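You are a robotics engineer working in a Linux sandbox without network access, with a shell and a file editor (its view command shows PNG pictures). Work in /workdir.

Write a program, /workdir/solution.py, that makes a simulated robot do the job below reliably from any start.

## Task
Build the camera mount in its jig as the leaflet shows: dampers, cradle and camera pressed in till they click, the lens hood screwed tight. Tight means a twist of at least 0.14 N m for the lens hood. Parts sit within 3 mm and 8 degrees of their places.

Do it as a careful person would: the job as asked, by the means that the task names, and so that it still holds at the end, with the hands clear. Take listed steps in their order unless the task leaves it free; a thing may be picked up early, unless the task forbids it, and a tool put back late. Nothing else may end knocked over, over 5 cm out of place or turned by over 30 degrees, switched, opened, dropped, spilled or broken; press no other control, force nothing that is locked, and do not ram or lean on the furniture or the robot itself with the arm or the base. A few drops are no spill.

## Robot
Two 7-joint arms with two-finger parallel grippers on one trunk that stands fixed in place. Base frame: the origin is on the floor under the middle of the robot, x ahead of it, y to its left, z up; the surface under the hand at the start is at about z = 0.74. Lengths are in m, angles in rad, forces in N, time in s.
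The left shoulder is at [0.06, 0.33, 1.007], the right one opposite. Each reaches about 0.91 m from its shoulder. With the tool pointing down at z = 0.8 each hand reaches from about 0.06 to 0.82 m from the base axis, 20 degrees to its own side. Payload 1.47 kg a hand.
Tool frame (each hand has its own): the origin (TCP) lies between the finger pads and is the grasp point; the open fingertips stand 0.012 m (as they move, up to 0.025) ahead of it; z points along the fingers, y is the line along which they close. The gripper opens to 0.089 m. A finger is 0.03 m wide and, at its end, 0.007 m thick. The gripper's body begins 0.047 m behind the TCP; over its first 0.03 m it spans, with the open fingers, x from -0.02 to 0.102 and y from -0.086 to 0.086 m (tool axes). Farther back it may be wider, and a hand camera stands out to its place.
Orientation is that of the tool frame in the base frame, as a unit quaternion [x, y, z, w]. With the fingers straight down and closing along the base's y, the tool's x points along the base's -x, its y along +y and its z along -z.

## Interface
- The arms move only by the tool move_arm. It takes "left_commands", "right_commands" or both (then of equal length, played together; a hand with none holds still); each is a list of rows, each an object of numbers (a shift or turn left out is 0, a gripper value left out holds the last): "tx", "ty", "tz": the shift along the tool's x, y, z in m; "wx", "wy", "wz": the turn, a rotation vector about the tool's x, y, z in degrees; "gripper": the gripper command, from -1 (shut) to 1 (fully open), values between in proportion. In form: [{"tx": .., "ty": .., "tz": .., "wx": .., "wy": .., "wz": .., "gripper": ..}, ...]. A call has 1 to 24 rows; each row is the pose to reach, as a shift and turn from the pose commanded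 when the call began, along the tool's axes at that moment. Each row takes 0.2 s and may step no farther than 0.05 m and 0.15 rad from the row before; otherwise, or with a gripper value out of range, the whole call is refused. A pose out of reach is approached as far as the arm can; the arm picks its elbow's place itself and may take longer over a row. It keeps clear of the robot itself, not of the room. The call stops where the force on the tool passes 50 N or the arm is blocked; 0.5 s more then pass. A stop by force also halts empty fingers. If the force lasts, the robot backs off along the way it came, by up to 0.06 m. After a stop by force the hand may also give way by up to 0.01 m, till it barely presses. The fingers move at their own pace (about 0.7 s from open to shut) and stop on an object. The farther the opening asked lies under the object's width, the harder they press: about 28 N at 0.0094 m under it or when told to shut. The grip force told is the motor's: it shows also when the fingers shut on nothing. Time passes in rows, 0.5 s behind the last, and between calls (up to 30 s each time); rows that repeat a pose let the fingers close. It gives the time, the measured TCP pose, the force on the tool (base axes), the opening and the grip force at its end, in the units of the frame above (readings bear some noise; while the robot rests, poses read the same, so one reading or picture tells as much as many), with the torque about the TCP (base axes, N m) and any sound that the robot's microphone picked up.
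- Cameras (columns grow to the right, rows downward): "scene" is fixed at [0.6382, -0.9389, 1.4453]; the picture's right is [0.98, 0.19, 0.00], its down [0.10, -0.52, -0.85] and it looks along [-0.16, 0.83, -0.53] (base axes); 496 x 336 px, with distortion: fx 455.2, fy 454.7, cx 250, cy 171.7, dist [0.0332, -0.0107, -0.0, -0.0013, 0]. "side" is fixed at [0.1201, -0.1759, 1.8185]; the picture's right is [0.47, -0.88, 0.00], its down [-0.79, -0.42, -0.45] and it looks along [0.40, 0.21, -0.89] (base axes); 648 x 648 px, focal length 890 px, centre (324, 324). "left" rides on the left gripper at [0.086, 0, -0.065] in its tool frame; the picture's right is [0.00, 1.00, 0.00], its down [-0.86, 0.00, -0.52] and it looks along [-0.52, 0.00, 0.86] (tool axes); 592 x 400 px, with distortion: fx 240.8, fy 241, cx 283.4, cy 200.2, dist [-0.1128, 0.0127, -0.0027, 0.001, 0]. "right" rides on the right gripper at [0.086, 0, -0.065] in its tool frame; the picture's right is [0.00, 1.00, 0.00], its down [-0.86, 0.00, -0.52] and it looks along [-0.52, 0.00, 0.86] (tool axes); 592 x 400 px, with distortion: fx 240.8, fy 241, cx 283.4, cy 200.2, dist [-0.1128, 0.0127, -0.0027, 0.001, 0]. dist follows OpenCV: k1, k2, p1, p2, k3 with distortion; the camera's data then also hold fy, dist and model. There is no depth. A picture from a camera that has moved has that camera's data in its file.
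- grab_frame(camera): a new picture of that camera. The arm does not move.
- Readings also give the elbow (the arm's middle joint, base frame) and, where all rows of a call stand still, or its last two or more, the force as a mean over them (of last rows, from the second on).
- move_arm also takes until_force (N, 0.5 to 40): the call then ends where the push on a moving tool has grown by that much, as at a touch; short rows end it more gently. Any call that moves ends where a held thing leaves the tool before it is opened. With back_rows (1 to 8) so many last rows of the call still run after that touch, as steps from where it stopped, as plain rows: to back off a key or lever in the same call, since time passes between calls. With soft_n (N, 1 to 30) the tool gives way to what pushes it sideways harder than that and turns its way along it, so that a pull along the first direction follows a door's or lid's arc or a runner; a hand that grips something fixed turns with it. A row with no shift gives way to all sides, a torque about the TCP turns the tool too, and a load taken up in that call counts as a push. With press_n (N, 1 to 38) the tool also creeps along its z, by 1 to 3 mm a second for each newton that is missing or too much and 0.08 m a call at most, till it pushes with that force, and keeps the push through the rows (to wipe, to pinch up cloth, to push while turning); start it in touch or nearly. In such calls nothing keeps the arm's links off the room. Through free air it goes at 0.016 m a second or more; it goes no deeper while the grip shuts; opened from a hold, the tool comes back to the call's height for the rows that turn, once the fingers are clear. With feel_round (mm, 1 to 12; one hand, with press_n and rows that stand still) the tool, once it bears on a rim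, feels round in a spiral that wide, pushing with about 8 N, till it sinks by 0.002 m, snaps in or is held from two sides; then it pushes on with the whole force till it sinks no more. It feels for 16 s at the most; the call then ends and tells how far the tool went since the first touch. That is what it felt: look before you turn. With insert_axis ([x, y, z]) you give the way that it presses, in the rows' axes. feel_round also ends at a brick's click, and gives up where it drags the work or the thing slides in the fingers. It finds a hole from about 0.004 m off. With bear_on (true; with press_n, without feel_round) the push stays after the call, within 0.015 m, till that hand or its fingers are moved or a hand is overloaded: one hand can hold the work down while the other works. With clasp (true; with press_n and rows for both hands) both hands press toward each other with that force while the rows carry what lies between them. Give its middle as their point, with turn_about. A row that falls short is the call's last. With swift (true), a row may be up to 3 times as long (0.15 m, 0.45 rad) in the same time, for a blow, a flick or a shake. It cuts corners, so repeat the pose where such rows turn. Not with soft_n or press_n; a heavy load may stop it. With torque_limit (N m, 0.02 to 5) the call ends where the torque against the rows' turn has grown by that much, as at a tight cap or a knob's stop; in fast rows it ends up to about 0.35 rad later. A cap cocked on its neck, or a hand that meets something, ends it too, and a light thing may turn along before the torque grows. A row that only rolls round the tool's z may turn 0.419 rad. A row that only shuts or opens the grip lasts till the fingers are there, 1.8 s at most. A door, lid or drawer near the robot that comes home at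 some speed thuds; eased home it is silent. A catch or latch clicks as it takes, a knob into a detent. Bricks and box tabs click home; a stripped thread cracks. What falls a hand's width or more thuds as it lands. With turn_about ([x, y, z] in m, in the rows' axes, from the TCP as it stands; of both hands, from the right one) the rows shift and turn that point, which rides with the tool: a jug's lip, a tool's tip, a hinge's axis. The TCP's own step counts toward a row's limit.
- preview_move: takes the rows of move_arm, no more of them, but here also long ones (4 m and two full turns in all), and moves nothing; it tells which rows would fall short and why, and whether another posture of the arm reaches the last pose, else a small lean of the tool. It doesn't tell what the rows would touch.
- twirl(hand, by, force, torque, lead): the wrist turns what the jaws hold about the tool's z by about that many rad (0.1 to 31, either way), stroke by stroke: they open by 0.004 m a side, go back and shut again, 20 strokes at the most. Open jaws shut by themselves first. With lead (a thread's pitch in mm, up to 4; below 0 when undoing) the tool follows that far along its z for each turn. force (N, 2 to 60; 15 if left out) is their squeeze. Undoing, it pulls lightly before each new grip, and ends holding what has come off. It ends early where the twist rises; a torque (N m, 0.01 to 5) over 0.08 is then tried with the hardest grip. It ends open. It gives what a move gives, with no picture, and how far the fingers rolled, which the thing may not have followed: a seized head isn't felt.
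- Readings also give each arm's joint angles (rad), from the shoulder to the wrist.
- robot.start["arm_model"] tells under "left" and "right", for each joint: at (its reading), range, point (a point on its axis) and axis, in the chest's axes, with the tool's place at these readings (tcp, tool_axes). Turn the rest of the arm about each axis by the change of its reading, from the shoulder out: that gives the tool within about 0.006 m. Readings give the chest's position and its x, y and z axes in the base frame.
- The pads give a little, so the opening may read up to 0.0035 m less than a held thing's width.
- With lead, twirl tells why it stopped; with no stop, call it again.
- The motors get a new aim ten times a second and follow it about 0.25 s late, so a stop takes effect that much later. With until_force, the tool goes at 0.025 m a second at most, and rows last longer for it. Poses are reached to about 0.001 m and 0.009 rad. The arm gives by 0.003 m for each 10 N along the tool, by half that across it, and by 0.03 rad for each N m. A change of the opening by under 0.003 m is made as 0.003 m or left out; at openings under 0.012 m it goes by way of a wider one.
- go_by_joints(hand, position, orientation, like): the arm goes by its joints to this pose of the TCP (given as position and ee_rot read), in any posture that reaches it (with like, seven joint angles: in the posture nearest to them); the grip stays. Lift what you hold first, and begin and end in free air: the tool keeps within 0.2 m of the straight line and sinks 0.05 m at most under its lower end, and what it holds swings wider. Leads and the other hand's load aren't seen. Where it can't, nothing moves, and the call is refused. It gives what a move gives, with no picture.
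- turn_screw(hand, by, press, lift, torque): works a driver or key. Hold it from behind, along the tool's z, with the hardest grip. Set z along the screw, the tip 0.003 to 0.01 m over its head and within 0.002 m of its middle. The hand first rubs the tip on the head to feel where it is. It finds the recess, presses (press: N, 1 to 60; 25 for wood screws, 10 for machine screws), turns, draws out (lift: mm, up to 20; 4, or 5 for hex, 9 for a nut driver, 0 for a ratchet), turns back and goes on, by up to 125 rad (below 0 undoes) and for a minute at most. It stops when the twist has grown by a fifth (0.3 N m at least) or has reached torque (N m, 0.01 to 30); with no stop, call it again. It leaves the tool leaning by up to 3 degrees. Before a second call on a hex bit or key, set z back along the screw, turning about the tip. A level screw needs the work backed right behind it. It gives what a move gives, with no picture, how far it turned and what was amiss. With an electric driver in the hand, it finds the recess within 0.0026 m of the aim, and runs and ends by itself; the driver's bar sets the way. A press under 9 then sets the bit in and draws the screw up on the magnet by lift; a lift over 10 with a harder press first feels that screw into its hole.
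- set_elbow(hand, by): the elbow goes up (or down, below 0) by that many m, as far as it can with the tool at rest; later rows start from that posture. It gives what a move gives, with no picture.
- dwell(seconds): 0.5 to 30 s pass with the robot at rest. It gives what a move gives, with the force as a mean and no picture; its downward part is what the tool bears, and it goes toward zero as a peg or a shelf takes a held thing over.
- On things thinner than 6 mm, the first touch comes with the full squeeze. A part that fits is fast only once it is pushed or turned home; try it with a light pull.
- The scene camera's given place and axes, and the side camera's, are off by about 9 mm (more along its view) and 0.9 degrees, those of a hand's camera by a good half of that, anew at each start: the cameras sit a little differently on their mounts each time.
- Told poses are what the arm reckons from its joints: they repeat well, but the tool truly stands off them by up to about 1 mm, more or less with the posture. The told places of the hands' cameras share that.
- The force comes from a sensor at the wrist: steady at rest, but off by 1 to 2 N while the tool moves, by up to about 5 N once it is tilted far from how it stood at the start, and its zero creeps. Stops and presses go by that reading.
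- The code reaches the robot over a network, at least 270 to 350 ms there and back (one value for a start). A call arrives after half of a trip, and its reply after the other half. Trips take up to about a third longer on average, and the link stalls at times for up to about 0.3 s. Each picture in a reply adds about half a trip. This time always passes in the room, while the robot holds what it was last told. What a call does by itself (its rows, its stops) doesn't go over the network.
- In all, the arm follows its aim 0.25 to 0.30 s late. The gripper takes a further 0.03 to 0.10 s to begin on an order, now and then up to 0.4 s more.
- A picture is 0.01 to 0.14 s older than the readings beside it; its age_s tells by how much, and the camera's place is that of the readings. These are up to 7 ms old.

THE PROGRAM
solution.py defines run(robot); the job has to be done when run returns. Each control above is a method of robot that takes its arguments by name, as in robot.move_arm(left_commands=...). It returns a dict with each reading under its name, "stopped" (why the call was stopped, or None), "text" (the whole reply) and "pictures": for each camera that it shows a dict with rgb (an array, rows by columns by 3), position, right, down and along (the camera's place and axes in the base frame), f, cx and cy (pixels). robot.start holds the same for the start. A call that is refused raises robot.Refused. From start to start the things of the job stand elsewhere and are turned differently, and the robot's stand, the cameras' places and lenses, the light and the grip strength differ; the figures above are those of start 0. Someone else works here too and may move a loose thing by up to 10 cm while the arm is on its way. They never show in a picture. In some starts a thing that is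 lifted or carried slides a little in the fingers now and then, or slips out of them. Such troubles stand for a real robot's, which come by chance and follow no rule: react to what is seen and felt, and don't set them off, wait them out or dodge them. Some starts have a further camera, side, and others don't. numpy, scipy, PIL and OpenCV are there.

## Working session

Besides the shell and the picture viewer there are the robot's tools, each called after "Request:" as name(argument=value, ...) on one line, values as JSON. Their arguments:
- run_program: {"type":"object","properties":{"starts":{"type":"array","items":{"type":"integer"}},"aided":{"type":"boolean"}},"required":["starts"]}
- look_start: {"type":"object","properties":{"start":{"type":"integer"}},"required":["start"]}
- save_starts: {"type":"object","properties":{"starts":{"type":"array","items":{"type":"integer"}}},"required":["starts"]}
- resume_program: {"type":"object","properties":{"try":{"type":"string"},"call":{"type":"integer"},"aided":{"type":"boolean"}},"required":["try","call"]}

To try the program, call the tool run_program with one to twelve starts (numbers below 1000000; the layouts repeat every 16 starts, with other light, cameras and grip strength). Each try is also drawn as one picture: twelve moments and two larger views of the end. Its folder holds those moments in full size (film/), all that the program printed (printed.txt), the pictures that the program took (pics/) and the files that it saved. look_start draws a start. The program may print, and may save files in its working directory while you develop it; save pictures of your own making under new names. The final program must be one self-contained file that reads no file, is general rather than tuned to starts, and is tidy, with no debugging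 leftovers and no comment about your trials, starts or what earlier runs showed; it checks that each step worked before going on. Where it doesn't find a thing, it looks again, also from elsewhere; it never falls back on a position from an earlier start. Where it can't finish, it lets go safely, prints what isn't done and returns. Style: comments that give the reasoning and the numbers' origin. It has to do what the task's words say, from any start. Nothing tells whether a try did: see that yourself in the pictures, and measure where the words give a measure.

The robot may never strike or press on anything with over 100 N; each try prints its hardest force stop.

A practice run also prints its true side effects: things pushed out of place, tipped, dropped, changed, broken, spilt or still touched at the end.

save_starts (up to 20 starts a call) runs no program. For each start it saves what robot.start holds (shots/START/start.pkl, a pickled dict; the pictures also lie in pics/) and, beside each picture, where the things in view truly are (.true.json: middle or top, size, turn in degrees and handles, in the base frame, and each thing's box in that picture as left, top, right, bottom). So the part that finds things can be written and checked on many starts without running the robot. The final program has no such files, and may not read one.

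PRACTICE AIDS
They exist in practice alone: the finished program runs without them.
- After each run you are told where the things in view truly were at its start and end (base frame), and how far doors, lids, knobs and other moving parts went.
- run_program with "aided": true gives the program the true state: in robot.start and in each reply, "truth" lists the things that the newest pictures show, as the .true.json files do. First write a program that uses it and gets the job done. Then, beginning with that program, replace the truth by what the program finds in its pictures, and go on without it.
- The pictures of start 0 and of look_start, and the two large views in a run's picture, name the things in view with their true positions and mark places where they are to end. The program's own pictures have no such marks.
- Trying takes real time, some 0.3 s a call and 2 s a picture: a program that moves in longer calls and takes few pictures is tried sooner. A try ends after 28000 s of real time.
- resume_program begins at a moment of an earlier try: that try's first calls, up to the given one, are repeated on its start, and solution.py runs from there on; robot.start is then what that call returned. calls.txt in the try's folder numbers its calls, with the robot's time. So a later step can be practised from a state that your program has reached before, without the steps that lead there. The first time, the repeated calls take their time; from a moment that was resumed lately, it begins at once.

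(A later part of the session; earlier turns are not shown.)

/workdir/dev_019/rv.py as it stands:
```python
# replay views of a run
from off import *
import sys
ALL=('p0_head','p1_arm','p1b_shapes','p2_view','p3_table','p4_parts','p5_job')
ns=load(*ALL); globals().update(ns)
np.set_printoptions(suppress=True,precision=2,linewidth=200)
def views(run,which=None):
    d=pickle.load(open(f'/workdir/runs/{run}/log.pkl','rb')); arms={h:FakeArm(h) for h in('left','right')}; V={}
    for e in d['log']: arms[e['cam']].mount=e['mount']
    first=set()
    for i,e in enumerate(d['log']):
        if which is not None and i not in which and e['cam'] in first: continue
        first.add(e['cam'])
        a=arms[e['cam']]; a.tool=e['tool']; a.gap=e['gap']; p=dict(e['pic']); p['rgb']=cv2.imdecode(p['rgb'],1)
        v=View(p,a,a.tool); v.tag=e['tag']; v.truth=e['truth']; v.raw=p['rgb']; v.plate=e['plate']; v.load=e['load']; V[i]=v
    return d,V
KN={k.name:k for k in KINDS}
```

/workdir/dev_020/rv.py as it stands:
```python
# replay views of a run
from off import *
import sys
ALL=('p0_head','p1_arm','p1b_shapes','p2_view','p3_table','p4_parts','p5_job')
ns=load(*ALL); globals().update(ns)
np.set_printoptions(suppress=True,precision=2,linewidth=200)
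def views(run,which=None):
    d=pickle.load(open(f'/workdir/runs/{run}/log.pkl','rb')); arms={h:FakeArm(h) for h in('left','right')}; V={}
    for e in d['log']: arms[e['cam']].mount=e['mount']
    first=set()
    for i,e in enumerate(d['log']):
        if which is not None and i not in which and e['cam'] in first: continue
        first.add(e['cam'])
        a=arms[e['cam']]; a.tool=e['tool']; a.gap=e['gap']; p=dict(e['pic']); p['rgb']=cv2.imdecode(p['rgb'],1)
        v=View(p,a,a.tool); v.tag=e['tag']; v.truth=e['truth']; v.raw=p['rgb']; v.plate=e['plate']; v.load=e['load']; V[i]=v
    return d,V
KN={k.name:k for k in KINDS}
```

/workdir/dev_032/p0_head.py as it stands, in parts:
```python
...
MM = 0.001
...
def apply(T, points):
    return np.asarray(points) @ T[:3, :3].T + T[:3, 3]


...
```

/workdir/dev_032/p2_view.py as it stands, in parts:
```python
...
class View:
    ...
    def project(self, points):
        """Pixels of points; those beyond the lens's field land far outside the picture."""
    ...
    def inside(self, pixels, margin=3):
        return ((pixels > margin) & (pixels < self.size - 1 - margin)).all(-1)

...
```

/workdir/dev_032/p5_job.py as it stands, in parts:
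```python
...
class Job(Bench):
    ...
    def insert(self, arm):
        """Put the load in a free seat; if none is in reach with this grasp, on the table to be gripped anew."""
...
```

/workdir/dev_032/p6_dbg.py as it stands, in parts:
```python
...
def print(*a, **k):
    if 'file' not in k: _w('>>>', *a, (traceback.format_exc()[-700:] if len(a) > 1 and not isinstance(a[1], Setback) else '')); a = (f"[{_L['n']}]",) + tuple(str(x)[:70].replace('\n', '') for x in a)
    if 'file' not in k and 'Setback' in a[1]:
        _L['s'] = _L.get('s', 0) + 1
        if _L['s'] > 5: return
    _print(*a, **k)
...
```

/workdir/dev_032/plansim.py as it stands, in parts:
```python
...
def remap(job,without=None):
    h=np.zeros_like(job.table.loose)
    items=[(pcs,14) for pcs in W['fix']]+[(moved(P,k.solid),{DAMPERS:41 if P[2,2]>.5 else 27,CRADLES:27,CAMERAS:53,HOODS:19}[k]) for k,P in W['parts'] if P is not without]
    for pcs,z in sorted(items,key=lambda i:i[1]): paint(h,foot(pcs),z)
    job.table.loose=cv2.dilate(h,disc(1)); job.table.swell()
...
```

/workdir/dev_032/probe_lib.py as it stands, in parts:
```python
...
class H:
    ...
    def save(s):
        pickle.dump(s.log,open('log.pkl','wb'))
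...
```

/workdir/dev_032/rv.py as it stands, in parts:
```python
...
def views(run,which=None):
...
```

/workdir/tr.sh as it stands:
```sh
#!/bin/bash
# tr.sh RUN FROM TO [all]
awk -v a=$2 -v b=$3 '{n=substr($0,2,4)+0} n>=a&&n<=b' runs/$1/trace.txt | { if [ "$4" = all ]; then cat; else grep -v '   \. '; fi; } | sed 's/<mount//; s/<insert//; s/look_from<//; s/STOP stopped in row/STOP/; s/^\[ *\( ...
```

Request:
run_program(starts=[352,353,354,355,356,357,358,359,360,361,362,363])

```text
start 352: the program ran to its end; ended at 726 s after 358 calls; force stops 0; side effects: none; picture: runs/033_start352/film.png
truly, at the start (base frame, m): rubber damper middle [0.655, 0.236, 0.76], turned 63.0 degrees; rubber damper middle [0.431, 0.067, 0.76], turned 152.0 degrees; rubber damper middle [0.742, 0.134, 0.76], turned 13.0 degrees; rubber damper middle [0.529, 0.206, 0.76], turned 10.0 degrees; camera cradle middle [0.561, -0.197, 0.747], turned -65.0 degrees; mapping camera middle [0.672, -0.07, 0.766], turned 32.0 degrees; lens hood middle [0.463, 0.139, 0.749], turned -135.0 degrees; cradle rest middle [0.55, -0.1, 0.747], turned -90.0 degrees; damper holder middle [0.565, 0.295, 0.747], turned -90.0 degrees; hanger plate middle [0.58, 0.09, 0.764], turned -90.0 degrees
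truly, at the end (base frame, m): rubber damper middle [0.6, 0.133, 0.778], turned 57.0 degrees; rubber damper middle [0.562, 0.133, 0.778], turned -167.0 degrees; rubber damper middle [0.598, 0.047, 0.778], turned 133.0 degrees; rubber damper middle [0.56, 0.047, 0.778], turned -11.0 degrees; camera cradle middle [0.58, 0.09, 0.792], turned 89.0 degrees; mapping camera middle [0.58, 0.09, 0.814], turned 90.0 degrees; lens hood middle [0.58, 0.09, 0.844], turned -105.0 degrees
[192] Setback: the right arm was stopped (stopped in row 3 (right hand): the held thi
[358] The camera mount is built.
[358] sim 725 s, cpu 43 s, 90 views

start 353: the program ran to its end; ended at 676 s after 320 calls; force stops 0; side effects: none; picture: runs/033_start353/film.png
truly, at the start (base frame, m): rubber damper middle [0.668, 0.106, 0.76], turned 142.0 degrees; rubber damper middle [0.706, 0.193, 0.76], turned 47.0 degrees; rubber damper middle [0.367, 0.21, 0.76], turned -129.0 degrees; rubber damper middle [0.469, 0.148, 0.76], turned 90.0 degrees; camera cradle middle [0.411, -0.064, 0.747], turned 31.0 degrees; mapping camera middle [0.635, -0.043, 0.766], turned 118.0 degrees; lens hood middle [0.442, 0.082, 0.749], turned -61.0 degrees; cradle rest middle [0.55, -0.1, 0.747], turned -90.0 degrees; damper holder middle [0.565, 0.295, 0.747], turned -90.0 degrees; hanger plate middle [0.58, 0.09, 0.764], turned -90.0 degrees
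truly, at the end (base frame, m): rubber damper middle [0.56, 0.047, 0.778], turned 129.0 degrees; rubber damper middle [0.6, 0.133, 0.778], turned -8.0 degrees; rubber damper middle [0.598, 0.047, 0.778], turned -128.0 degrees; rubber damper middle [0.562, 0.133, 0.778], turned 94.0 degrees; camera cradle middle [0.58, 0.09, 0.792], turned 89.0 degrees; mapping camera middle [0.58, 0.09, 0.814], turned 89.0 degrees; lens hood middle [0.58, 0.09, 0.844], turned -58.0 degrees
[320] The camera mount is built.
[320] sim 675 s, cpu 40 s, 78 views

start 354: the program ran to its end; ended at 694 s after 340 calls; force stops 0; side effects: none; picture: runs/033_start354/film.png
truly, at the start (base frame, m): rubber damper middle [0.716, 0.241, 0.76], turned 75.0 degrees; rubber damper middle [0.724, 0.305, 0.76], turned 10.0 degrees; rubber damper middle [0.457, 0.084, 0.76], turned -9.0 degrees; rubber damper middle [0.703, -0.071, 0.76], turned -146.0 degrees; camera cradle middle [0.617, -0.188, 0.76], turned -148.0 degrees; mapping camera middle [0.843, -0.16, 0.766], turned -70.0 degrees; lens hood middle [0.528, -0.048, 0.749], turned 111.0 degrees; cradle rest middle [0.6, -0.15, 0.747], turned -90.0 degrees; damper holder middle [0.615, 0.245, 0.747], turned -90.0 degrees; hanger plate middle [0.63, 0.04, 0.764], turned -90.0 degrees
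truly, at the end (base frame, m): rubber damper middle [0.65, 0.083, 0.778], turned 99.0 degrees; rubber damper middle [0.648, -0.003, 0.778], turned 40.0 degrees; rubber damper middle [0.612, 0.083, 0.778], turned -5.0 degrees; rubber damper middle [0.61, -0.003, 0.778], turned -159.0 degrees; camera cradle middle [0.63, 0.04, 0.792], turned -91.0 degrees; mapping camera middle [0.63, 0.04, 0.814], turned -91.0 degrees; lens hood middle [0.63, 0.04, 0.844], turned 98.0 degrees
[340] The camera mount is built.
[340] sim 694 s, cpu 38 s, 82 views

start 355: the program ran to its end; ended at 729 s after 357 calls; force stops 0; side effects: none; picture: runs/033_start355/film.png
truly, at the start (base frame, m): rubber damper middle [0.667, 0.042, 0.76], turned -12.0 degrees; rubber damper middle [0.701, -0.109, 0.76], turned 90.0 degrees; rubber damper middle [0.558, 0.197, 0.76], turned 61.0 degrees; rubber damper middle [0.467, -0.04, 0.76], turned -52.0 degrees; camera cradle middle [0.543, -0.256, 0.76], turned -158.0 degrees; mapping camera middle [0.695, -0.175, 0.766], turned 28.0 degrees; lens hood middle [0.676, -0.269, 0.749], turned 30.0 degrees; damper holder middle [0.565, 0.095, 0.747], turned -90.0 degrees; cradle rest middle [0.565, -0.287, 0.747], turned -85.0 degrees; hanger plate middle [0.58, -0.11, 0.764], turned -90.0 degrees
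truly, at the end (base frame, m): rubber damper middle [0.6, -0.067, 0.778], turned 0.0 degrees; rubber damper middle [0.562, -0.067, 0.778], turned 76.0 degrees; rubber damper middle [0.561, -0.153, 0.778], turned 74.0 degrees; rubber damper middle [0.599, -0.153, 0.778], turned -61.0 degrees; camera cradle middle [0.58, -0.11, 0.792], turned -91.0 degrees; mapping camera middle [0.58, -0.11, 0.814], turned 89.0 degrees; lens hood middle [0.58, -0.11, 0.844], turned 80.0 degrees
[281] Setback: the lens hood is not where it was
[357] The camera mount is built.
[357] sim 729 s, cpu 41 s, 88 views

start 356: the program ran to its end; ended at 676 s after 332 calls; force stops 0; side effects: none; picture: runs/033_start356/film.png
truly, at the start (base frame, m): rubber damper middle [0.743, 0.3, 0.76], turned 115.0 degrees; rubber damper middle [0.44, 0.162, 0.76], turned 83.0 degrees; rubber damper middle [0.759, 0.397, 0.76], turned -15.0 degrees; rubber damper middle [0.524, 0.126, 0.76], turned -16.0 degrees; camera cradle middle [0.655, -0.262, 0.747], turned 99.0 degrees; mapping camera middle [0.801, -0.187, 0.766], turned 159.0 degrees; lens hood middle [0.728, 0.083, 0.749], turned 7.0 degrees; cradle rest middle [0.6, -0.1, 0.747], turned -90.0 degrees; hanger plate middle [0.63, 0.09, 0.764], turned -90.0 degrees; damper holder middle [0.615, 0.295, 0.747], turned -90.0 degrees
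truly, at the end (base frame, m): rubber damper middle [0.612, 0.133, 0.778], turned 94.0 degrees; rubber damper middle [0.65, 0.133, 0.778], turned 92.0 degrees; rubber damper middle [0.648, 0.047, 0.778], turned -35.0 degrees; rubber damper middle [0.61, 0.047, 0.778], turned -20.0 degrees; camera cradle middle [0.63, 0.09, 0.792], turned -91.0 degrees; mapping camera middle [0.63, 0.09, 0.814], turned -91.0 degrees; lens hood middle [0.63, 0.09, 0.844], turned 0.0 degrees
[332] The camera mount is built.
[332] sim 676 s, cpu 38 s, 78 views

start 357: the program ran to its end; ended at 815 s after 409 calls; force stops 0; side effects: none; picture: runs/033_start357/film.png
truly, at the start (base frame, m): rubber damper middle [0.734, -0.183, 0.76], turned 153.0 degrees; rubber damper middle [0.657, -0.18, 0.76], turned -96.0 degrees; rubber damper middle [0.707, 0.2, 0.76], turned 80.0 degrees; rubber damper middle [0.55, -0.184, 0.76], turned 9.0 degrees; camera cradle middle [0.497, 0.006, 0.747], turned 25.0 degrees; mapping camera middle [0.685, -0.252, 0.766], turned -40.0 degrees; lens hood middle [0.771, -0.003, 0.749], turned -31.0 degrees; damper holder middle [0.615, 0.145, 0.747], turned -90.0 degrees; hanger plate middle [0.63, -0.06, 0.764], turned -90.0 degrees
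truly, at the end (base frame, m): rubber damper middle [0.648, -0.103, 0.778], turned 148.0 degrees; rubber damper middle [0.612, -0.017, 0.778], turned -82.0 degrees; rubber damper middle [0.65, -0.017, 0.778], turned 96.0 degrees; rubber damper middle [0.61, -0.103, 0.778], turned 6.0 degrees; camera cradle middle [0.63, -0.06, 0.792], turned 89.0 degrees; mapping camera middle [0.63, -0.06, 0.814], turned 90.0 degrees; lens hood middle [0.63, -0.06, 0.844], turned -26.0 degrees
[60] Setback: the right arm was stopped (stopped in row 6 (right hand): the held thi
[282] Setback: the right arm was stopped (stopped in row 3 (right hand): the held thi
[409] The camera mount is built.
[409] sim 814 s, cpu 57 s, 104 views

start 358: the program ran to its end; ended at 769 s after 383 calls; force stops 0; side effects: none; picture: runs/033_start358/film.png
truly, at the start (base frame, m): rubber damper middle [0.653, 0.114, 0.76], turned -87.0 degrees; rubber damper middle [0.49, 0.066, 0.76], turned 98.0 degrees; rubber damper middle [0.468, -0.002, 0.76], turned -107.0 degrees; rubber damper middle [0.697, 0.168, 0.76], turned -37.0 degrees; camera cradle middle [0.523, -0.215, 0.76], turned -119.0 degrees; mapping camera middle [0.699, -0.093, 0.766], turned -78.0 degrees; lens hood middle [0.659, 0.245, 0.749], turned -28.0 degrees; cradle rest middle [0.55, -0.2, 0.747], turned -90.0 degrees; hanger plate middle [0.58, -0.01, 0.764], turned -90.0 degrees; damper holder middle [0.565, 0.195, 0.747], turned -90.0 degrees
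truly, at the end (base frame, m): rubber damper middle [0.562, 0.033, 0.778], turned -70.0 degrees; rubber damper middle [0.6, 0.033, 0.778], turned 97.0 degrees; rubber damper middle [0.56, -0.053, 0.778], turned -115.0 degrees; rubber damper middle [0.598, -0.053, 0.778], turned -1.0 degrees; camera cradle middle [0.58, -0.01, 0.792], turned -91.0 degrees; mapping camera middle [0.58, -0.01, 0.814], turned -91.0 degrees; lens hood middle [0.58, -0.01, 0.844], turned -162.0 degrees
[285] Setback: the left arm was stopped (stopped in row 7 (left hand): the held thing
[383] The camera mount is built.
[383] sim 768 s, cpu 47 s, 96 views

start 359: the program ran to its end; ended at 708 s after 339 calls; force stops 0; side effects: none; picture: runs/033_start359/film.png
truly, at the start (base frame, m): rubber damper middle [0.55, 0.105, 0.76], turned 72.0 degrees; rubber damper middle [0.508, 0.15, 0.76], turned 32.0 degrees; rubber damper middle [0.729, -0.101, 0.76], turned -68.0 degrees; rubber damper middle [0.56, 0.15, 0.76], turned -98.0 degrees; camera cradle middle [0.581, -0.157, 0.756], turned -36.0 degrees; mapping camera middle [0.777, -0.197, 0.766], turned -82.0 degrees; lens hood middle [0.675, 0.374, 0.749], turned -59.0 degrees; cradle rest middle [0.633, -0.195, 0.747], turned -106.0 degrees; hanger plate middle [0.68, 0.04, 0.764], turned -90.0 degrees; damper holder middle [0.665, 0.245, 0.747], turned -90.0 degrees
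truly, at the end (base frame, m): rubber damper middle [0.662, 0.083, 0.778], turned 84.0 degrees; rubber damper middle [0.698, -0.003, 0.778], turned 48.0 degrees; rubber damper middle [0.66, -0.003, 0.778], turned -56.0 degrees; rubber damper middle [0.7, 0.083, 0.778], turned -88.0 degrees; camera cradle middle [0.68, 0.04, 0.792], turned -90.0 degrees; mapping camera middle [0.68, 0.04, 0.814], turned -91.0 degrees; lens hood middle [0.68, 0.04, 0.844], turned -154.0 degrees
[339] The camera mount is built.
[339] sim 708 s, cpu 38 s, 82 views

start 360: the program ran to its end; ended at 656 s after 321 calls; force stops 0; side effects: none; picture: runs/033_start360/film.png
truly, at the start (base frame, m): rubber damper middle [0.736, -0.131, 0.76], turned 73.0 degrees; rubber damper middle [0.73, -0.195, 0.76], turned -127.0 degrees; rubber damper middle [0.725, -0.085, 0.76], turned 39.0 degrees; rubber damper middle [0.749, -0.026, 0.76], turned 48.0 degrees; camera cradle middle [0.45, -0.124, 0.747], turned -151.0 degrees; mapping camera middle [0.702, -0.36, 0.766], turned 149.0 degrees; lens hood middle [0.494, 0.102, 0.749], turned -147.0 degrees; damper holder middle [0.615, 0.095, 0.747], turned -90.0 degrees; cradle rest middle [0.6, -0.3, 0.747], turned -90.0 degrees; hanger plate middle [0.63, -0.11, 0.764], turned -90.0 degrees
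truly, at the end (base frame, m): rubber damper middle [0.612, -0.067, 0.778], turned 40.0 degrees; rubber damper middle [0.648, -0.153, 0.778], turned -173.0 degrees; rubber damper middle [0.65, -0.067, 0.778], turned -6.0 degrees; rubber damper middle [0.61, -0.153, 0.778], turned 10.0 degrees; camera cradle middle [0.63, -0.11, 0.792], turned -91.0 degrees; mapping camera middle [0.63, -0.11, 0.814], turned 89.0 degrees; lens hood middle [0.63, -0.11, 0.844], turned -177.0 degrees
[321] The camera mount is built.
[321] sim 656 s, cpu 34 s, 76 views

start 361: the program ran to its end; ended at 673 s after 335 calls; force stops 0; side effects: none; picture: runs/033_start361/film.png
truly, at the start (base frame, m): rubber damper middle [0.604, -0.071, 0.76], turned -150.0 degrees; rubber damper middle [0.471, 0.097, 0.76], turned -6.0 degrees; rubber damper middle [0.686, 0.087, 0.76], turned -129.0 degrees; rubber damper middle [0.672, 0.13, 0.76], turned 136.0 degrees; camera cradle middle [0.443, -0.103, 0.747], turned 88.0 degrees; mapping camera middle [0.645, -0.247, 0.766], turned 151.0 degrees; lens hood middle [0.664, -0.097, 0.749], turned -68.0 degrees; damper holder middle [0.565, 0.245, 0.747], turned -90.0 degrees; hanger plate middle [0.58, 0.04, 0.764], turned -90.0 degrees; cradle rest middle [0.55, -0.15, 0.747], turned -90.0 degrees
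truly, at the end (base frame, m): rubber damper middle [0.598, -0.003, 0.778], turned -147.0 degrees; rubber damper middle [0.56, -0.003, 0.778], turned 29.0 degrees; rubber damper middle [0.562, 0.083, 0.778], turned -119.0 degrees; rubber damper middle [0.6, 0.083, 0.778], turned 153.0 degrees; camera cradle middle [0.58, 0.04, 0.792], turned 89.0 degrees; mapping camera middle [0.58, 0.04, 0.814], turned -90.0 degrees; lens hood middle [0.58, 0.04, 0.844], turned -62.0 degrees
[335] The camera mount is built.
[335] sim 673 s, cpu 39 s, 82 views

start 362: the program ran to its end; ended at 693 s after 345 calls; force stops 0; side effects: none; picture: runs/033_start362/film.png
truly, at the start (base frame, m): rubber damper middle [0.44, 0.231, 0.76], turned -40.0 degrees; rubber damper middle [0.471, 0.074, 0.76], turned -103.0 degrees; rubber damper middle [0.437, 0.008, 0.76], turned 154.0 degrees; rubber damper middle [0.483, -0.08, 0.76], turned -59.0 degrees; camera cradle middle [0.553, -0.224, 0.757], turned -142.0 degrees; mapping camera middle [0.674, -0.311, 0.766], turned 149.0 degrees; lens hood middle [0.696, 0.147, 0.749], turned -144.0 degrees; damper holder middle [0.565, 0.195, 0.747], turned -90.0 degrees; cradle rest middle [0.566, -0.166, 0.747], turned -115.0 degrees; hanger plate middle [0.58, -0.01, 0.764], turned -90.0 degrees
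truly, at the end (base frame, m): rubber damper middle [0.6, 0.033, 0.778], turned -44.0 degrees; rubber damper middle [0.598, -0.053, 0.778], turned -106.0 degrees; rubber damper middle [0.562, 0.033, 0.778], turned 167.0 degrees; rubber damper middle [0.56, -0.053, 0.778], turned -93.0 degrees; camera cradle middle [0.58, -0.01, 0.792], turned -91.0 degrees; mapping camera middle [0.58, -0.01, 0.814], turned -91.0 degrees; lens hood middle [0.58, -0.01, 0.844], turned -120.0 degrees
[345] The camera mount is built.
[345] sim 693 s, cpu 42 s, 82 views

start 363: the program ran to its end; ended at 710 s after 340 calls; force stops 0; side effects: none; picture: runs/033_start363/film.png
truly, at the start (base frame, m): rubber damper middle [0.389, 0.09, 0.76], turned 135.0 degrees; rubber damper middle [0.692, 0.105, 0.76], turned -175.0 degrees; rubber damper middle [0.492, -0.065, 0.749], turned 79.0 degrees; rubber damper middle [0.744, -0.143, 0.76], turned -12.0 degrees; camera cradle middle [0.393, -0.169, 0.747], turned -82.0 degrees; mapping camera middle [0.693, -0.025, 0.766], turned 176.0 degrees; lens hood middle [0.408, -0.038, 0.749], turned -47.0 degrees; cradle rest middle [0.55, -0.25, 0.747], turned -90.0 degrees; hanger plate middle [0.58, -0.06, 0.764], turned -90.0 degrees; damper holder middle [0.565, 0.145, 0.747], turned -90.0 degrees
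truly, at the end (base frame, m): rubber damper middle [0.562, -0.017, 0.778], turned 152.0 degrees; rubber damper middle [0.56, -0.103, 0.778], turned 165.0 degrees; rubber damper middle [0.6, -0.017, 0.778], turned -78.0 degrees; rubber damper middle [0.598, -0.103, 0.778], turned -82.0 degrees; camera cradle middle [0.58, -0.06, 0.792], turned -91.0 degrees; mapping camera middle [0.58, -0.06, 0.814], turned -91.0 degrees; lens hood middle [0.58, -0.06, 0.844], turned -47.0 degrees
[340] The camera mount is built.
[340] sim 709 s, cpu 38 s, 78 views
```

```bash
cd /workdir; for r in runs/033_*; do echo -n "$r: "; grep -E " screw " $r/trace.txt | tail -2 | grep -oE "Tz-?[0-9.]+" | tr '\n' ' '; echo -n " base "; grep -E "seize<screw" $r/trace.txt | tail -1 | grep -oE "Tz-?[0-9.]+" | tr '\n' ' '; echo -n " clicks "; grep -c "PRESSED.*True" $r/trace.txt; done; W=200 ./tr.sh 033_start353 306 320 all
```

```text
runs/033_start352: Tz0.16 Tz0.25  base Tz0.0  clicks 6
runs/033_start353: Tz0.06 Tz0.25  base Tz0.0  clicks 6
runs/033_start354: Tz0.08 Tz0.27  base Tz0.02  clicks 6
runs/033_start355: Tz0.08 Tz0.19  base Tz-0.05  clicks 6
runs/033_start356: Tz0.06 Tz0.25  base Tz0.0  clicks 6
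runs/033_start357: Tz0.16 Tz0.24  base Tz0.0  clicks 6
runs/033_start358: Tz0.08 Tz0.24  base Tz0.01  clicks 6
runs/033_start359: Tz0.03 Tz0.23  base Tz-0.03  clicks 6
runs/033_start360: Tz0.08 Tz0.25  base Tz0.0  clicks 6
runs/033_start361: Tz0.07 Tz0.2  base Tz-0.01  clicks 6
runs/033_start362: Tz0.07 Tz0.24  base Tz0.0  clicks 6
runs/033_start363: Tz0.09 Tz0.21  base Tz0.0  clicks 6
306 . l line<screw p[580. 91.7 865.7] F[-0.3 -0.1 0.3] Tz0.01 g60.7 q3 -0.08 q7 1.28 
307 . l screw p[579.2 88.7 865.7] F[-0.2 -0.3 0.3] Tz0.02 g60.7 q3 0.35 q7 -1.18 {'fingers rolled': 2.618, 'strokes': 2} 
308 . l line<screw p[580.4 91.7 865.9] F[-0.4 -0.3 0.4] Tz0.02 g60.7 q3 -0.07 q7 1.28 
309 . l screw p[579.2 89. 865.7] F[-0.3 -0.3 0.2] Tz0.02 g60.7 q3 0.36 q7 -1.18 {'fingers rolled': 2.618, 'strokes': 2} 
310 . l line<screw p[580.3 91.2 865.2] F[-0.2 -0.1 0.3] Tz0.02 g60.7 q3 -0.07 q7 1.28 
311 . l screw p[580.6 90.6 865.4] F[-0.3 -0.2 0.2] Tz0.02 g60.4 q3 -0.01 q7 0.93 {'fingers rolled': 0.192, 'strokes': 2} STOP the twist at the wrist rose to the torque asked for
312 . l grip<seize<screw p[580.7 90.5 865.5] F[-0.3 -0.2 0.3] Tz0.0 g40.9 q3 -0.01 q7 0.93 
313 . l screw p[580.7 90.6 865.5] F[-0.3 -0.1 0.3] Tz0.06 g40.9 q3 -0.00 q7 0.92 
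314 . l screw p[580.7 90.5 865.5] F[-0.4 -0.2 0.2] Tz0.05 g40.9 q3 -0.00 q7 0.91 
315 . l screw p[580.7 90.5 865.5] F[-0.2 -0.3 0.2] Tz0.06 g40.9 q3 0.00 q7 0.90 
316 . l screw p[580.7 90.6 865.5] F[-0.3 -0.4 0.2] Tz0.25 g40.9 q3 0.00 q7 0.90 
317 . l grip<let_go<screw p[580.7 90.6 865.5] F[-0.3 -0.2 0.2] Tz0.0 g54.8 q3 0.00 q7 0.89 
318 . l line<travel<park<withdraw p[580.7 90.9 895.4] F[-0.3 0.2 -0.1] Tz0.0 g54.8 q3 0.00 q7 0.89 
319 . l line<travel<park<withdraw p[420. 659.6 1080.3] F[-0.1 -0.1 0.4] Tz0.01 g54.8 q3 -0.57 q7 -0.07 
320 . l by_joints<park<withdraw p[419.8 660.1 1080.3] F[-0.3 -0.2 0.1] Tz0.01 g54.8 q3 0.02 q7 -0.04 
320 >>> The camera mount is built. 
320 >>> sim 675 s, cpu 40 s, 78 views 
```

View /workdir/runs/033_start357/film.png

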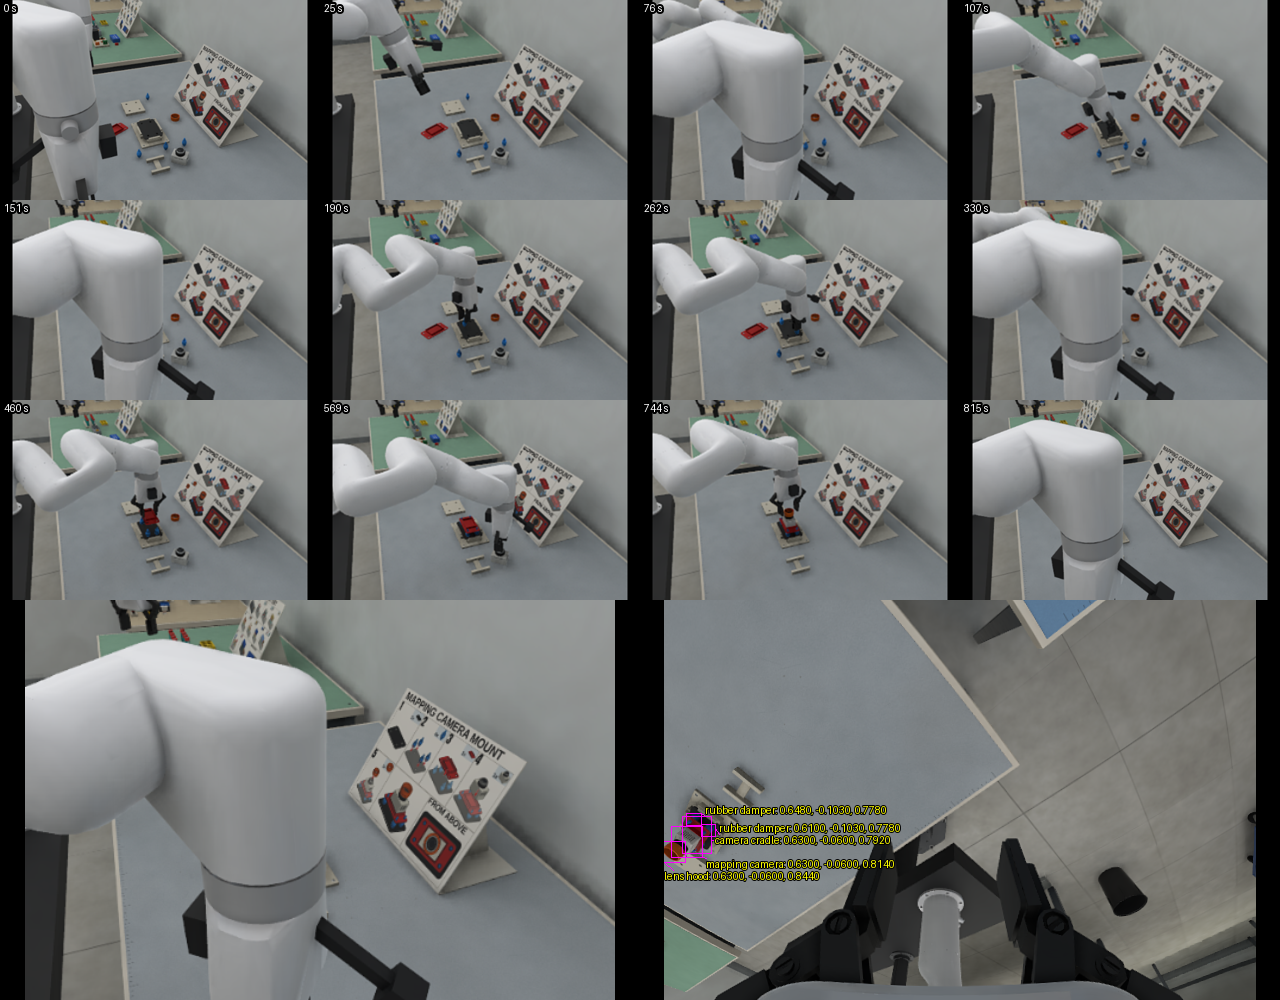

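```bash
cd /workdir/dev; export OMP_NUM_THREADS=1; cat > /tmp/lf.py <<'E'
import sys; sys.path.insert(0,'/workdir/dev')
from rv import *
best=[]
for run in ('033_start354','033_start356','033_start359'):
    d,V=views(run)
    L=d['leaflet']
    u,w=np.meshgrid(np.linspace(210,-210,840),np.linspace(1,0,590))
    pts=apply(L,np.stack([w*128,u,w*265],-1)*MM)
    for i,v in V.items():
        px=v.project(pts); ins=v.inside(px)
        lower=ins[330:,420:]
        area=np.abs(np.linalg.det(np.stack([px[450,620]-px[450,600],px[470,600]-px[450,600]])))
        best.append((lower.mean()**4*area,run,i,cv2.remap(v.raw,px[...,0].astype('f4'),px[...,1].astype('f4'),cv2.INTER_CUBIC)))
    best=sorted(best,key=lambda b:-b[0])[:2]
    cams=[(i,v) for i,v in V.items() if 'peek<find' in v.tag]
    if run.endswith('356'):
        ims=[]
        for i,v in cams[10:12]:
            ims.append(cv2.resize(cv2.getRectSubPix(v.raw,(130,130),tuple(map(float,v.project(np.array([.801,-.187,.766]))))),(420,420),interpolation=cv2.INTER_CUBIC))
print([b[:3] for b in best])
top=np.hstack([b[3] for b in best]); bot=np.zeros((420,1680,3),np.uint8); bot[:,:840]=np.hstack(ims)
save(cv2.resize(np.vstack([top,bot]),None,fx=.8,fy=.8))
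E
python3 /tmp/lf.py
```

```text
[(np.float64(95.9740425241531), '033_start354', 15), (np.float64(95.53474599998115), '033_start354', 7)]
```

View /tmp/a.png

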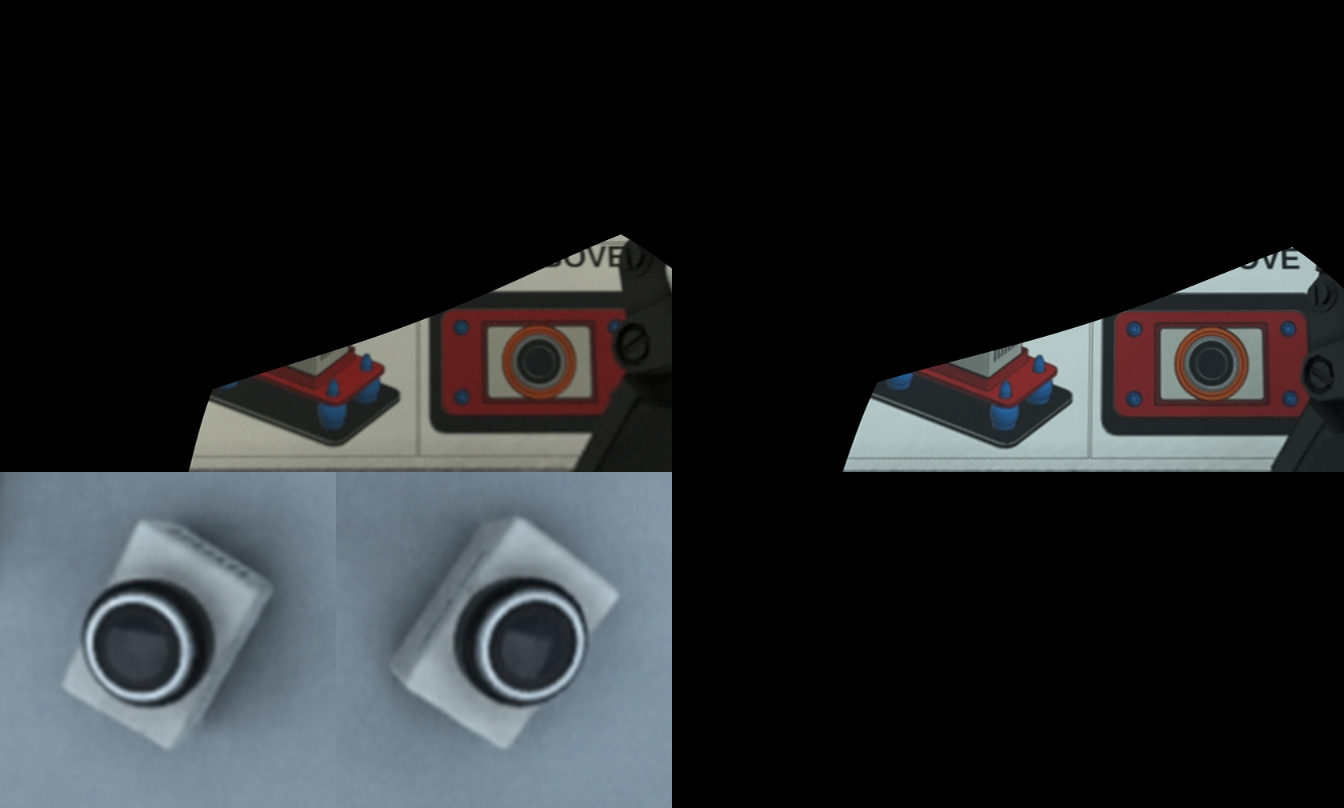

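Request:
run_program(starts=[364,365,366,367,400,401,402,403,404,405,406,407])

```text
start 364: the program ran to its end; ended at 862 s after 418 calls; force stops 0; side effects: none; picture: runs/034_start364/film.png
truly, at the start (base frame, m): rubber damper middle [0.666, 0.096, 0.749], turned -119.0 degrees; rubber damper middle [0.491, 0.304, 0.76], turned 43.0 degrees; rubber damper middle [0.441, -0.038, 0.76], turned 40.0 degrees; rubber damper middle [0.723, 0.01, 0.76], turned 128.0 degrees; camera cradle middle [0.687, -0.24, 0.747], turned -3.0 degrees; mapping camera middle [0.675, -0.386, 0.766], turned 16.0 degrees; lens hood middle [0.485, 0.032, 0.749], turned -63.0 degrees; damper holder middle [0.601, 0.133, 0.747], turned -118.0 degrees; cradle rest middle [0.55, -0.25, 0.747], turned -90.0 degrees; hanger plate middle [0.58, -0.06, 0.764], turned -90.0 degrees
truly, at the end (base frame, m): rubber damper middle [0.56, -0.103, 0.778], turned 15.0 degrees; rubber damper middle [0.598, -0.103, 0.778], turned 49.0 degrees; rubber damper middle [0.6, -0.017, 0.778], turned 29.0 degrees; rubber damper middle [0.562, -0.017, 0.778], turned 137.0 degrees; camera cradle middle [0.58, -0.06, 0.792], turned 89.0 degrees; mapping camera middle [0.58, -0.06, 0.814], turned 89.0 degrees; lens hood middle [0.58, -0.06, 0.844], turned -79.0 degrees
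[418] The camera mount is built.
[418] sim 862 s, cpu 47 s, 94 views

start 365: the program ran to its end; ended at 812 s after 409 calls; force stops 0; side effects: none; picture: runs/034_start365/film.png
truly, at the start (base frame, m): rubber damper middle [0.69, 0.198, 0.76], turned -4.0 degrees; rubber damper middle [0.737, 0.011, 0.76], turned 64.0 degrees; rubber damper middle [0.674, 0.357, 0.76], turned -33.0 degrees; rubber damper middle [0.756, 0.139, 0.76], turned -135.0 degrees; camera cradle middle [0.496, 0.088, 0.747], turned -172.0 degrees; mapping camera middle [0.752, -0.062, 0.766], turned -106.0 degrees; lens hood middle [0.519, -0.031, 0.749], turned -127.0 degrees; damper holder middle [0.615, 0.245, 0.747], turned -90.0 degrees; hanger plate middle [0.63, 0.04, 0.764], turned -90.0 degrees
truly, at the end (base frame, m): rubber damper middle [0.612, 0.083, 0.778], turned 13.0 degrees; rubber damper middle [0.648, -0.003, 0.778], turned 50.0 degrees; rubber damper middle [0.61, -0.003, 0.778], turned -40.0 degrees; rubber damper middle [0.65, 0.083, 0.778], turned -138.0 degrees; camera cradle middle [0.63, 0.04, 0.792], turned 89.0 degrees; mapping camera middle [0.63, 0.04, 0.814], turned -91.0 degrees; lens hood middle [0.63, 0.04, 0.844], turned -122.0 degrees
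[189] Setback: the left arm was stopped (stopped in row 14 (left hand): the held thin
[321] Setback: the left arm was stopped (stopped in row 3 (left hand): the held thing
[409] The camera mount is built.
[409] sim 812 s, cpu 49 s, 108 views

start 366: the program ran to its end; ended at 828 s after 385 calls; force stops 0; side effects: none; picture: runs/034_start366/film.png
truly, at the start (base frame, m): rubber damper middle [0.687, 0.363, 0.76], turned -121.0 degrees; rubber damper middle [0.511, 0.282, 0.76], turned 165.0 degrees; rubber damper middle [0.404, 0.205, 0.749], turned 179.0 degrees; rubber damper middle [0.567, 0.315, 0.76], turned -29.0 degrees; camera cradle middle [0.685, -0.226, 0.747], turned 3.0 degrees; mapping camera middle [0.688, 0.123, 0.766], turned -113.0 degrees; lens hood middle [0.631, -0.089, 0.749], turned -7.0 degrees; damper holder middle [0.43, 0.127, 0.747], turned -87.0 degrees; cradle rest middle [0.55, -0.15, 0.747], turned -90.0 degrees; hanger plate middle [0.58, 0.04, 0.764], turned -90.0 degrees
truly, at the end (base frame, m): rubber damper middle [0.56, -0.003, 0.778], turned -118.0 degrees; rubber damper middle [0.6, 0.083, 0.778], turned 151.0 degrees; rubber damper middle [0.598, -0.003, 0.778], turned 134.0 degrees; rubber damper middle [0.562, 0.083, 0.778], turned -66.0 degrees; camera cradle middle [0.58, 0.04, 0.792], turned 89.0 degrees; mapping camera middle [0.58, 0.04, 0.814], turned 89.0 degrees; lens hood middle [0.58, 0.04, 0.844], turned -51.0 degrees
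[385] The camera mount is built.
[385] sim 828 s, cpu 43 s, 88 views

start 367: the program ran to its end; ended at 759 s after 357 calls; force stops 0; side effects: none; picture: runs/034_start367/film.png
truly, at the start (base frame, m): rubber damper middle [0.446, 0.12, 0.76], turned -3.0 degrees; rubber damper middle [0.653, 0.33, 0.76], turned 67.0 degrees; rubber damper middle [0.616, 0.156, 0.76], turned 136.0 degrees; rubber damper middle [0.454, 0.057, 0.76], turned 124.0 degrees; camera cradle middle [0.491, -0.225, 0.747], turned 77.0 degrees; mapping camera middle [0.733, 0.018, 0.766], turned 35.0 degrees; lens hood middle [0.724, 0.212, 0.749], turned 87.0 degrees; cradle rest middle [0.6, -0.15, 0.747], turned -90.0 degrees; damper holder middle [0.615, 0.245, 0.747], turned -90.0 degrees; hanger plate middle [0.63, 0.04, 0.764], turned -90.0 degrees
truly, at the end (base frame, m): rubber damper middle [0.65, 0.083, 0.778], turned 8.0 degrees; rubber damper middle [0.61, -0.003, 0.778], turned 58.0 degrees; rubber damper middle [0.648, -0.003, 0.778], turned 125.0 degrees; rubber damper middle [0.612, 0.083, 0.778], turned 122.0 degrees; camera cradle middle [0.63, 0.04, 0.792], turned 89.0 degrees; mapping camera middle [0.63, 0.04, 0.814], turned 89.0 degrees; lens hood middle [0.63, 0.04, 0.844], turned 115.0 degrees
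[234] Setback: the camera is not where it was
[357] The camera mount is built.
[357] sim 758 s, cpu 51 s, 85 views

start 400: the program ran to its end; ended at 703 s after 343 calls; force stops 0; side effects: none; picture: runs/034_start400/film.png
truly, at the start (base frame, m): rubber damper middle [0.655, 0.236, 0.76], turned 63.0 degrees; rubber damper middle [0.431, 0.067, 0.76], turned 152.0 degrees; rubber damper middle [0.742, 0.134, 0.76], turned 13.0 degrees; rubber damper middle [0.529, 0.206, 0.76], turned 10.0 degrees; camera cradle middle [0.561, -0.197, 0.747], turned -65.0 degrees; mapping camera middle [0.672, -0.07, 0.766], turned 32.0 degrees; lens hood middle [0.463, 0.139, 0.749], turned -135.0 degrees; cradle rest middle [0.55, -0.1, 0.747], turned -90.0 degrees; hanger plate middle [0.58, 0.09, 0.764], turned -90.0 degrees; damper holder middle [0.565, 0.295, 0.747], turned -90.0 degrees
truly, at the end (base frame, m): rubber damper middle [0.562, 0.133, 0.778], turned 74.0 degrees; rubber damper middle [0.6, 0.133, 0.778], turned 174.0 degrees; rubber damper middle [0.598, 0.047, 0.778], turned 155.0 degrees; rubber damper middle [0.56, 0.047, 0.778], turned 2.0 degrees; camera cradle middle [0.58, 0.09, 0.792], turned 89.0 degrees; mapping camera middle [0.58, 0.09, 0.814], turned 89.0 degrees; lens hood middle [0.58, 0.09, 0.844], turned -107.0 degrees
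[225] Setback: the camera is not where it was
[343] The camera mount is built.
[343] sim 703 s, cpu 41 s, 85 views

start 401: the program ran to its end; ended at 658 s after 323 calls; force stops 0; side effects: none; picture: runs/034_start401/film.png
truly, at the start (base frame, m): rubber damper middle [0.668, 0.106, 0.76], turned 142.0 degrees; rubber damper middle [0.706, 0.193, 0.76], turned 47.0 degrees; rubber damper middle [0.367, 0.21, 0.76], turned -130.0 degrees; rubber damper middle [0.469, 0.148, 0.76], turned 90.0 degrees; camera cradle middle [0.411, -0.064, 0.747], turned 31.0 degrees; mapping camera middle [0.635, -0.043, 0.766], turned 118.0 degrees; lens hood middle [0.442, 0.082, 0.749], turned -61.0 degrees; damper holder middle [0.565, 0.295, 0.747], turned -90.0 degrees; cradle rest middle [0.55, -0.1, 0.747], turned -90.0 degrees; hanger plate middle [0.58, 0.09, 0.764], turned -90.0 degrees; mount leaflet middle [0.875, 0.174, 0.873], turned -102.0 degrees
truly, at the end (base frame, m): rubber damper middle [0.56, 0.047, 0.778], turned 134.0 degrees; rubber damper middle [0.6, 0.133, 0.778], turned 86.0 degrees; rubber damper middle [0.598, 0.047, 0.778], turned -117.0 degrees; rubber damper middle [0.562, 0.133, 0.778], turned 109.0 degrees; camera cradle middle [0.58, 0.09, 0.792], turned 89.0 degrees; mapping camera middle [0.58, 0.09, 0.814], turned 89.0 degrees; lens hood middle [0.58, 0.09, 0.844], turned -56.0 degrees
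[323] The camera mount is built.
[323] sim 658 s, cpu 36 s, 78 views

start 402: the program ran to its end; ended at 706 s after 339 calls; force stops 0; side effects: none; picture: runs/034_start402/film.png
truly, at the start (base frame, m): rubber damper middle [0.716, 0.241, 0.76], turned 75.0 degrees; rubber damper middle [0.724, 0.305, 0.76], turned 10.0 degrees; rubber damper middle [0.457, 0.084, 0.76], turned -9.0 degrees; rubber damper middle [0.703, -0.071, 0.76], turned -146.0 degrees; camera cradle middle [0.617, -0.188, 0.76], turned -148.0 degrees; mapping camera middle [0.843, -0.16, 0.766], turned -70.0 degrees; lens hood middle [0.528, -0.048, 0.749], turned 111.0 degrees; cradle rest middle [0.6, -0.15, 0.747], turned -90.0 degrees
truly, at the end (base frame, m): rubber damper middle [0.612, 0.083, 0.778], turned 88.0 degrees; rubber damper middle [0.65, 0.083, 0.778], turned 54.0 degrees; rubber damper middle [0.648, -0.003, 0.778], turned 6.0 degrees; rubber damper middle [0.61, -0.003, 0.778], turned -159.0 degrees; camera cradle middle [0.63, 0.04, 0.792], turned -91.0 degrees; mapping camera middle [0.63, 0.04, 0.814], turned -91.0 degrees; lens hood middle [0.63, 0.04, 0.844], turned 115.0 degrees
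[339] The camera mount is built.
[339] sim 706 s, cpu 38 s, 82 views

start 403: the program ran to its end; ended at 736 s after 345 calls; force stops 0; side effects: none; picture: runs/034_start403/film.png
truly, at the start (base frame, m): rubber damper middle [0.667, 0.042, 0.76], turned -12.0 degrees; rubber damper middle [0.701, -0.109, 0.76], turned 90.0 degrees; rubber damper middle [0.558, 0.197, 0.76], turned 61.0 degrees; rubber damper middle [0.467, -0.041, 0.76], turned -52.0 degrees; camera cradle middle [0.543, -0.256, 0.76], turned -158.0 degrees; mapping camera middle [0.695, -0.176, 0.766], turned 28.0 degrees; lens hood middle [0.676, -0.269, 0.749], turned 30.0 degrees; damper holder middle [0.565, 0.095, 0.747], turned -90.0 degrees; cradle rest middle [0.565, -0.287, 0.747], turned -85.0 degrees; hanger plate middle [0.58, -0.11, 0.764], turned -90.0 degrees
truly, at the end (base frame, m): rubber damper middle [0.6, -0.067, 0.778], turned -5.0 degrees; rubber damper middle [0.562, -0.067, 0.778], turned 63.0 degrees; rubber damper middle [0.56, -0.153, 0.778], turned 79.0 degrees; rubber damper middle [0.598, -0.153, 0.778], turned -71.0 degrees; camera cradle middle [0.58, -0.11, 0.792], turned -91.0 degrees; mapping camera middle [0.58, -0.11, 0.814], turned 89.0 degrees; lens hood middle [0.58, -0.11, 0.844], turned 19.0 degrees
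[345] The camera mount is built.
[345] sim 736 s, cpu 38 s, 82 views

start 404: the program ran to its end; ended at 701 s after 345 calls; force stops 0; side effects: none; picture: runs/034_start404/film.png
truly, at the start (base frame, m): rubber damper middle [0.743, 0.3, 0.76], turned 115.0 degrees; rubber damper middle [0.44, 0.162, 0.76], turned 83.0 degrees; rubber damper middle [0.759, 0.397, 0.76], turned -15.0 degrees; rubber damper middle [0.524, 0.126, 0.76], turned -16.0 degrees; camera cradle middle [0.655, -0.262, 0.747], turned 99.0 degrees; mapping camera middle [0.801, -0.187, 0.766], turned 159.0 degrees; lens hood middle [0.728, 0.083, 0.749], turned 7.0 degrees; damper holder middle [0.615, 0.295, 0.747], turned -90.0 degrees; cradle rest middle [0.6, -0.1, 0.747], turned -90.0 degrees; hanger plate middle [0.63, 0.09, 0.764], turned -90.0 degrees
truly, at the end (base frame, m): rubber damper middle [0.612, 0.133, 0.778], turned 97.0 degrees; rubber damper middle [0.65, 0.133, 0.778], turned 95.0 degrees; rubber damper middle [0.648, 0.047, 0.778], turned -33.0 degrees; rubber damper middle [0.61, 0.047, 0.778], turned -20.0 degrees; camera cradle middle [0.63, 0.09, 0.792], turned -91.0 degrees; mapping camera middle [0.63, 0.09, 0.814], turned -91.0 degrees; lens hood middle [0.63, 0.09, 0.844], turned -10.0 degrees
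[225] Setback: the camera is not where it was
[345] The camera mount is built.
[345] sim 701 s, cpu 41 s, 85 views

start 405: the program ran to its end; ended at 828 s after 403 calls; force stops 0; side effects: none; picture: runs/034_start405/film.png
truly, at the start (base frame, m): rubber damper middle [0.734, -0.183, 0.76], turned 153.0 degrees; rubber damper middle [0.657, -0.18, 0.76], turned -96.0 degrees; rubber damper middle [0.707, 0.2, 0.76], turned 80.0 degrees; rubber damper middle [0.55, -0.184, 0.76], turned 9.0 degrees; camera cradle middle [0.497, 0.006, 0.747], turned 25.0 degrees; mapping camera middle [0.685, -0.252, 0.766], turned -40.0 degrees; lens hood middle [0.771, -0.003, 0.749], turned -31.0 degrees; cradle rest middle [0.6, -0.25, 0.747], turned -90.0 degrees; hanger plate middle [0.63, -0.06, 0.764], turned -90.0 degrees; damper holder middle [0.615, 0.145, 0.747], turned -90.0 degrees
truly, at the end (base frame, m): rubber damper middle [0.648, -0.103, 0.778], turned 157.0 degrees; rubber damper middle [0.612, -0.017, 0.778], turned -81.0 degrees; rubber damper middle [0.65, -0.017, 0.778], turned 69.0 degrees; rubber damper middle [0.61, -0.103, 0.778], turned 15.0 degrees; camera cradle middle [0.63, -0.06, 0.792], turned 89.0 degrees; mapping camera middle [0.63, -0.06, 0.814], turned 89.0 degrees; lens hood middle [0.63, -0.06, 0.844], turned -68.0 degrees
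[171] Setback: the left arm was stopped (stopped in row 3 (left hand): the held thing
[314] Setback: the lens hood is not where it was
[403] The camera mount is built.
[403] sim 827 s, cpu 48 s, 102 views

start 406: the program ran to its end; ended at 707 s after 335 calls; force stops 0; side effects: none; picture: runs/034_start406/film.png
truly, at the start (base frame, m): rubber damper middle [0.653, 0.114, 0.76], turned -87.0 degrees; rubber damper middle [0.49, 0.066, 0.76], turned 98.0 degrees; rubber damper middle [0.468, -0.002, 0.76], turned -107.0 degrees; rubber damper middle [0.697, 0.168, 0.76], turned -37.0 degrees; camera cradle middle [0.523, -0.215, 0.76], turned -119.0 degrees; mapping camera middle [0.699, -0.093, 0.766], turned -78.0 degrees; lens hood middle [0.659, 0.245, 0.749], turned -28.0 degrees; cradle rest middle [0.55, -0.2, 0.747], turned -90.0 degrees; damper holder middle [0.565, 0.195, 0.747], turned -90.0 degrees; hanger plate middle [0.58, -0.01, 0.764], turned -90.0 degrees
truly, at the end (base frame, m): rubber damper middle [0.562, 0.033, 0.778], turned -106.0 degrees; rubber damper middle [0.6, 0.033, 0.778], turned 118.0 degrees; rubber damper middle [0.56, -0.053, 0.778], turned -120.0 degrees; rubber damper middle [0.598, -0.053, 0.778], turned 10.0 degrees; camera cradle middle [0.58, -0.01, 0.792], turned -91.0 degrees; mapping camera middle [0.58, -0.01, 0.814], turned -91.0 degrees; lens hood middle [0.58, -0.01, 0.844], turned -55.0 degrees
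[335] The camera mount is built.
[335] sim 707 s, cpu 39 s, 82 views

start 407: the program ran to its end; ended at 718 s after 347 calls; force stops 0; side effects: none; picture: runs/034_start407/film.png
truly, at the start (base frame, m): rubber damper middle [0.55, 0.105, 0.76], turned 72.0 degrees; rubber damper middle [0.508, 0.15, 0.76], turned 32.0 degrees; rubber damper middle [0.729, -0.101, 0.76], turned -68.0 degrees; rubber damper middle [0.559, 0.15, 0.76], turned -98.0 degrees; camera cradle middle [0.581, -0.157, 0.756], turned -36.0 degrees; mapping camera middle [0.777, -0.197, 0.766], turned -82.0 degrees; lens hood middle [0.675, 0.375, 0.749], turned -59.0 degrees; damper holder middle [0.665, 0.245, 0.747], turned -90.0 degrees
truly, at the end (base frame, m): rubber damper middle [0.662, 0.083, 0.778], turned 85.0 degrees; rubber damper middle [0.698, -0.003, 0.778], turned 58.0 degrees; rubber damper middle [0.66, -0.003, 0.778], turned -56.0 degrees; rubber damper middle [0.7, 0.083, 0.778], turned -76.0 degrees; camera cradle middle [0.68, 0.04, 0.792], turned -90.0 degrees; mapping camera middle [0.68, 0.04, 0.814], turned -91.0 degrees; lens hood middle [0.68, 0.04, 0.844], turned -85.0 degrees
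[347] The camera mount is built.
[347] sim 718 s, cpu 36 s, 82 views
```

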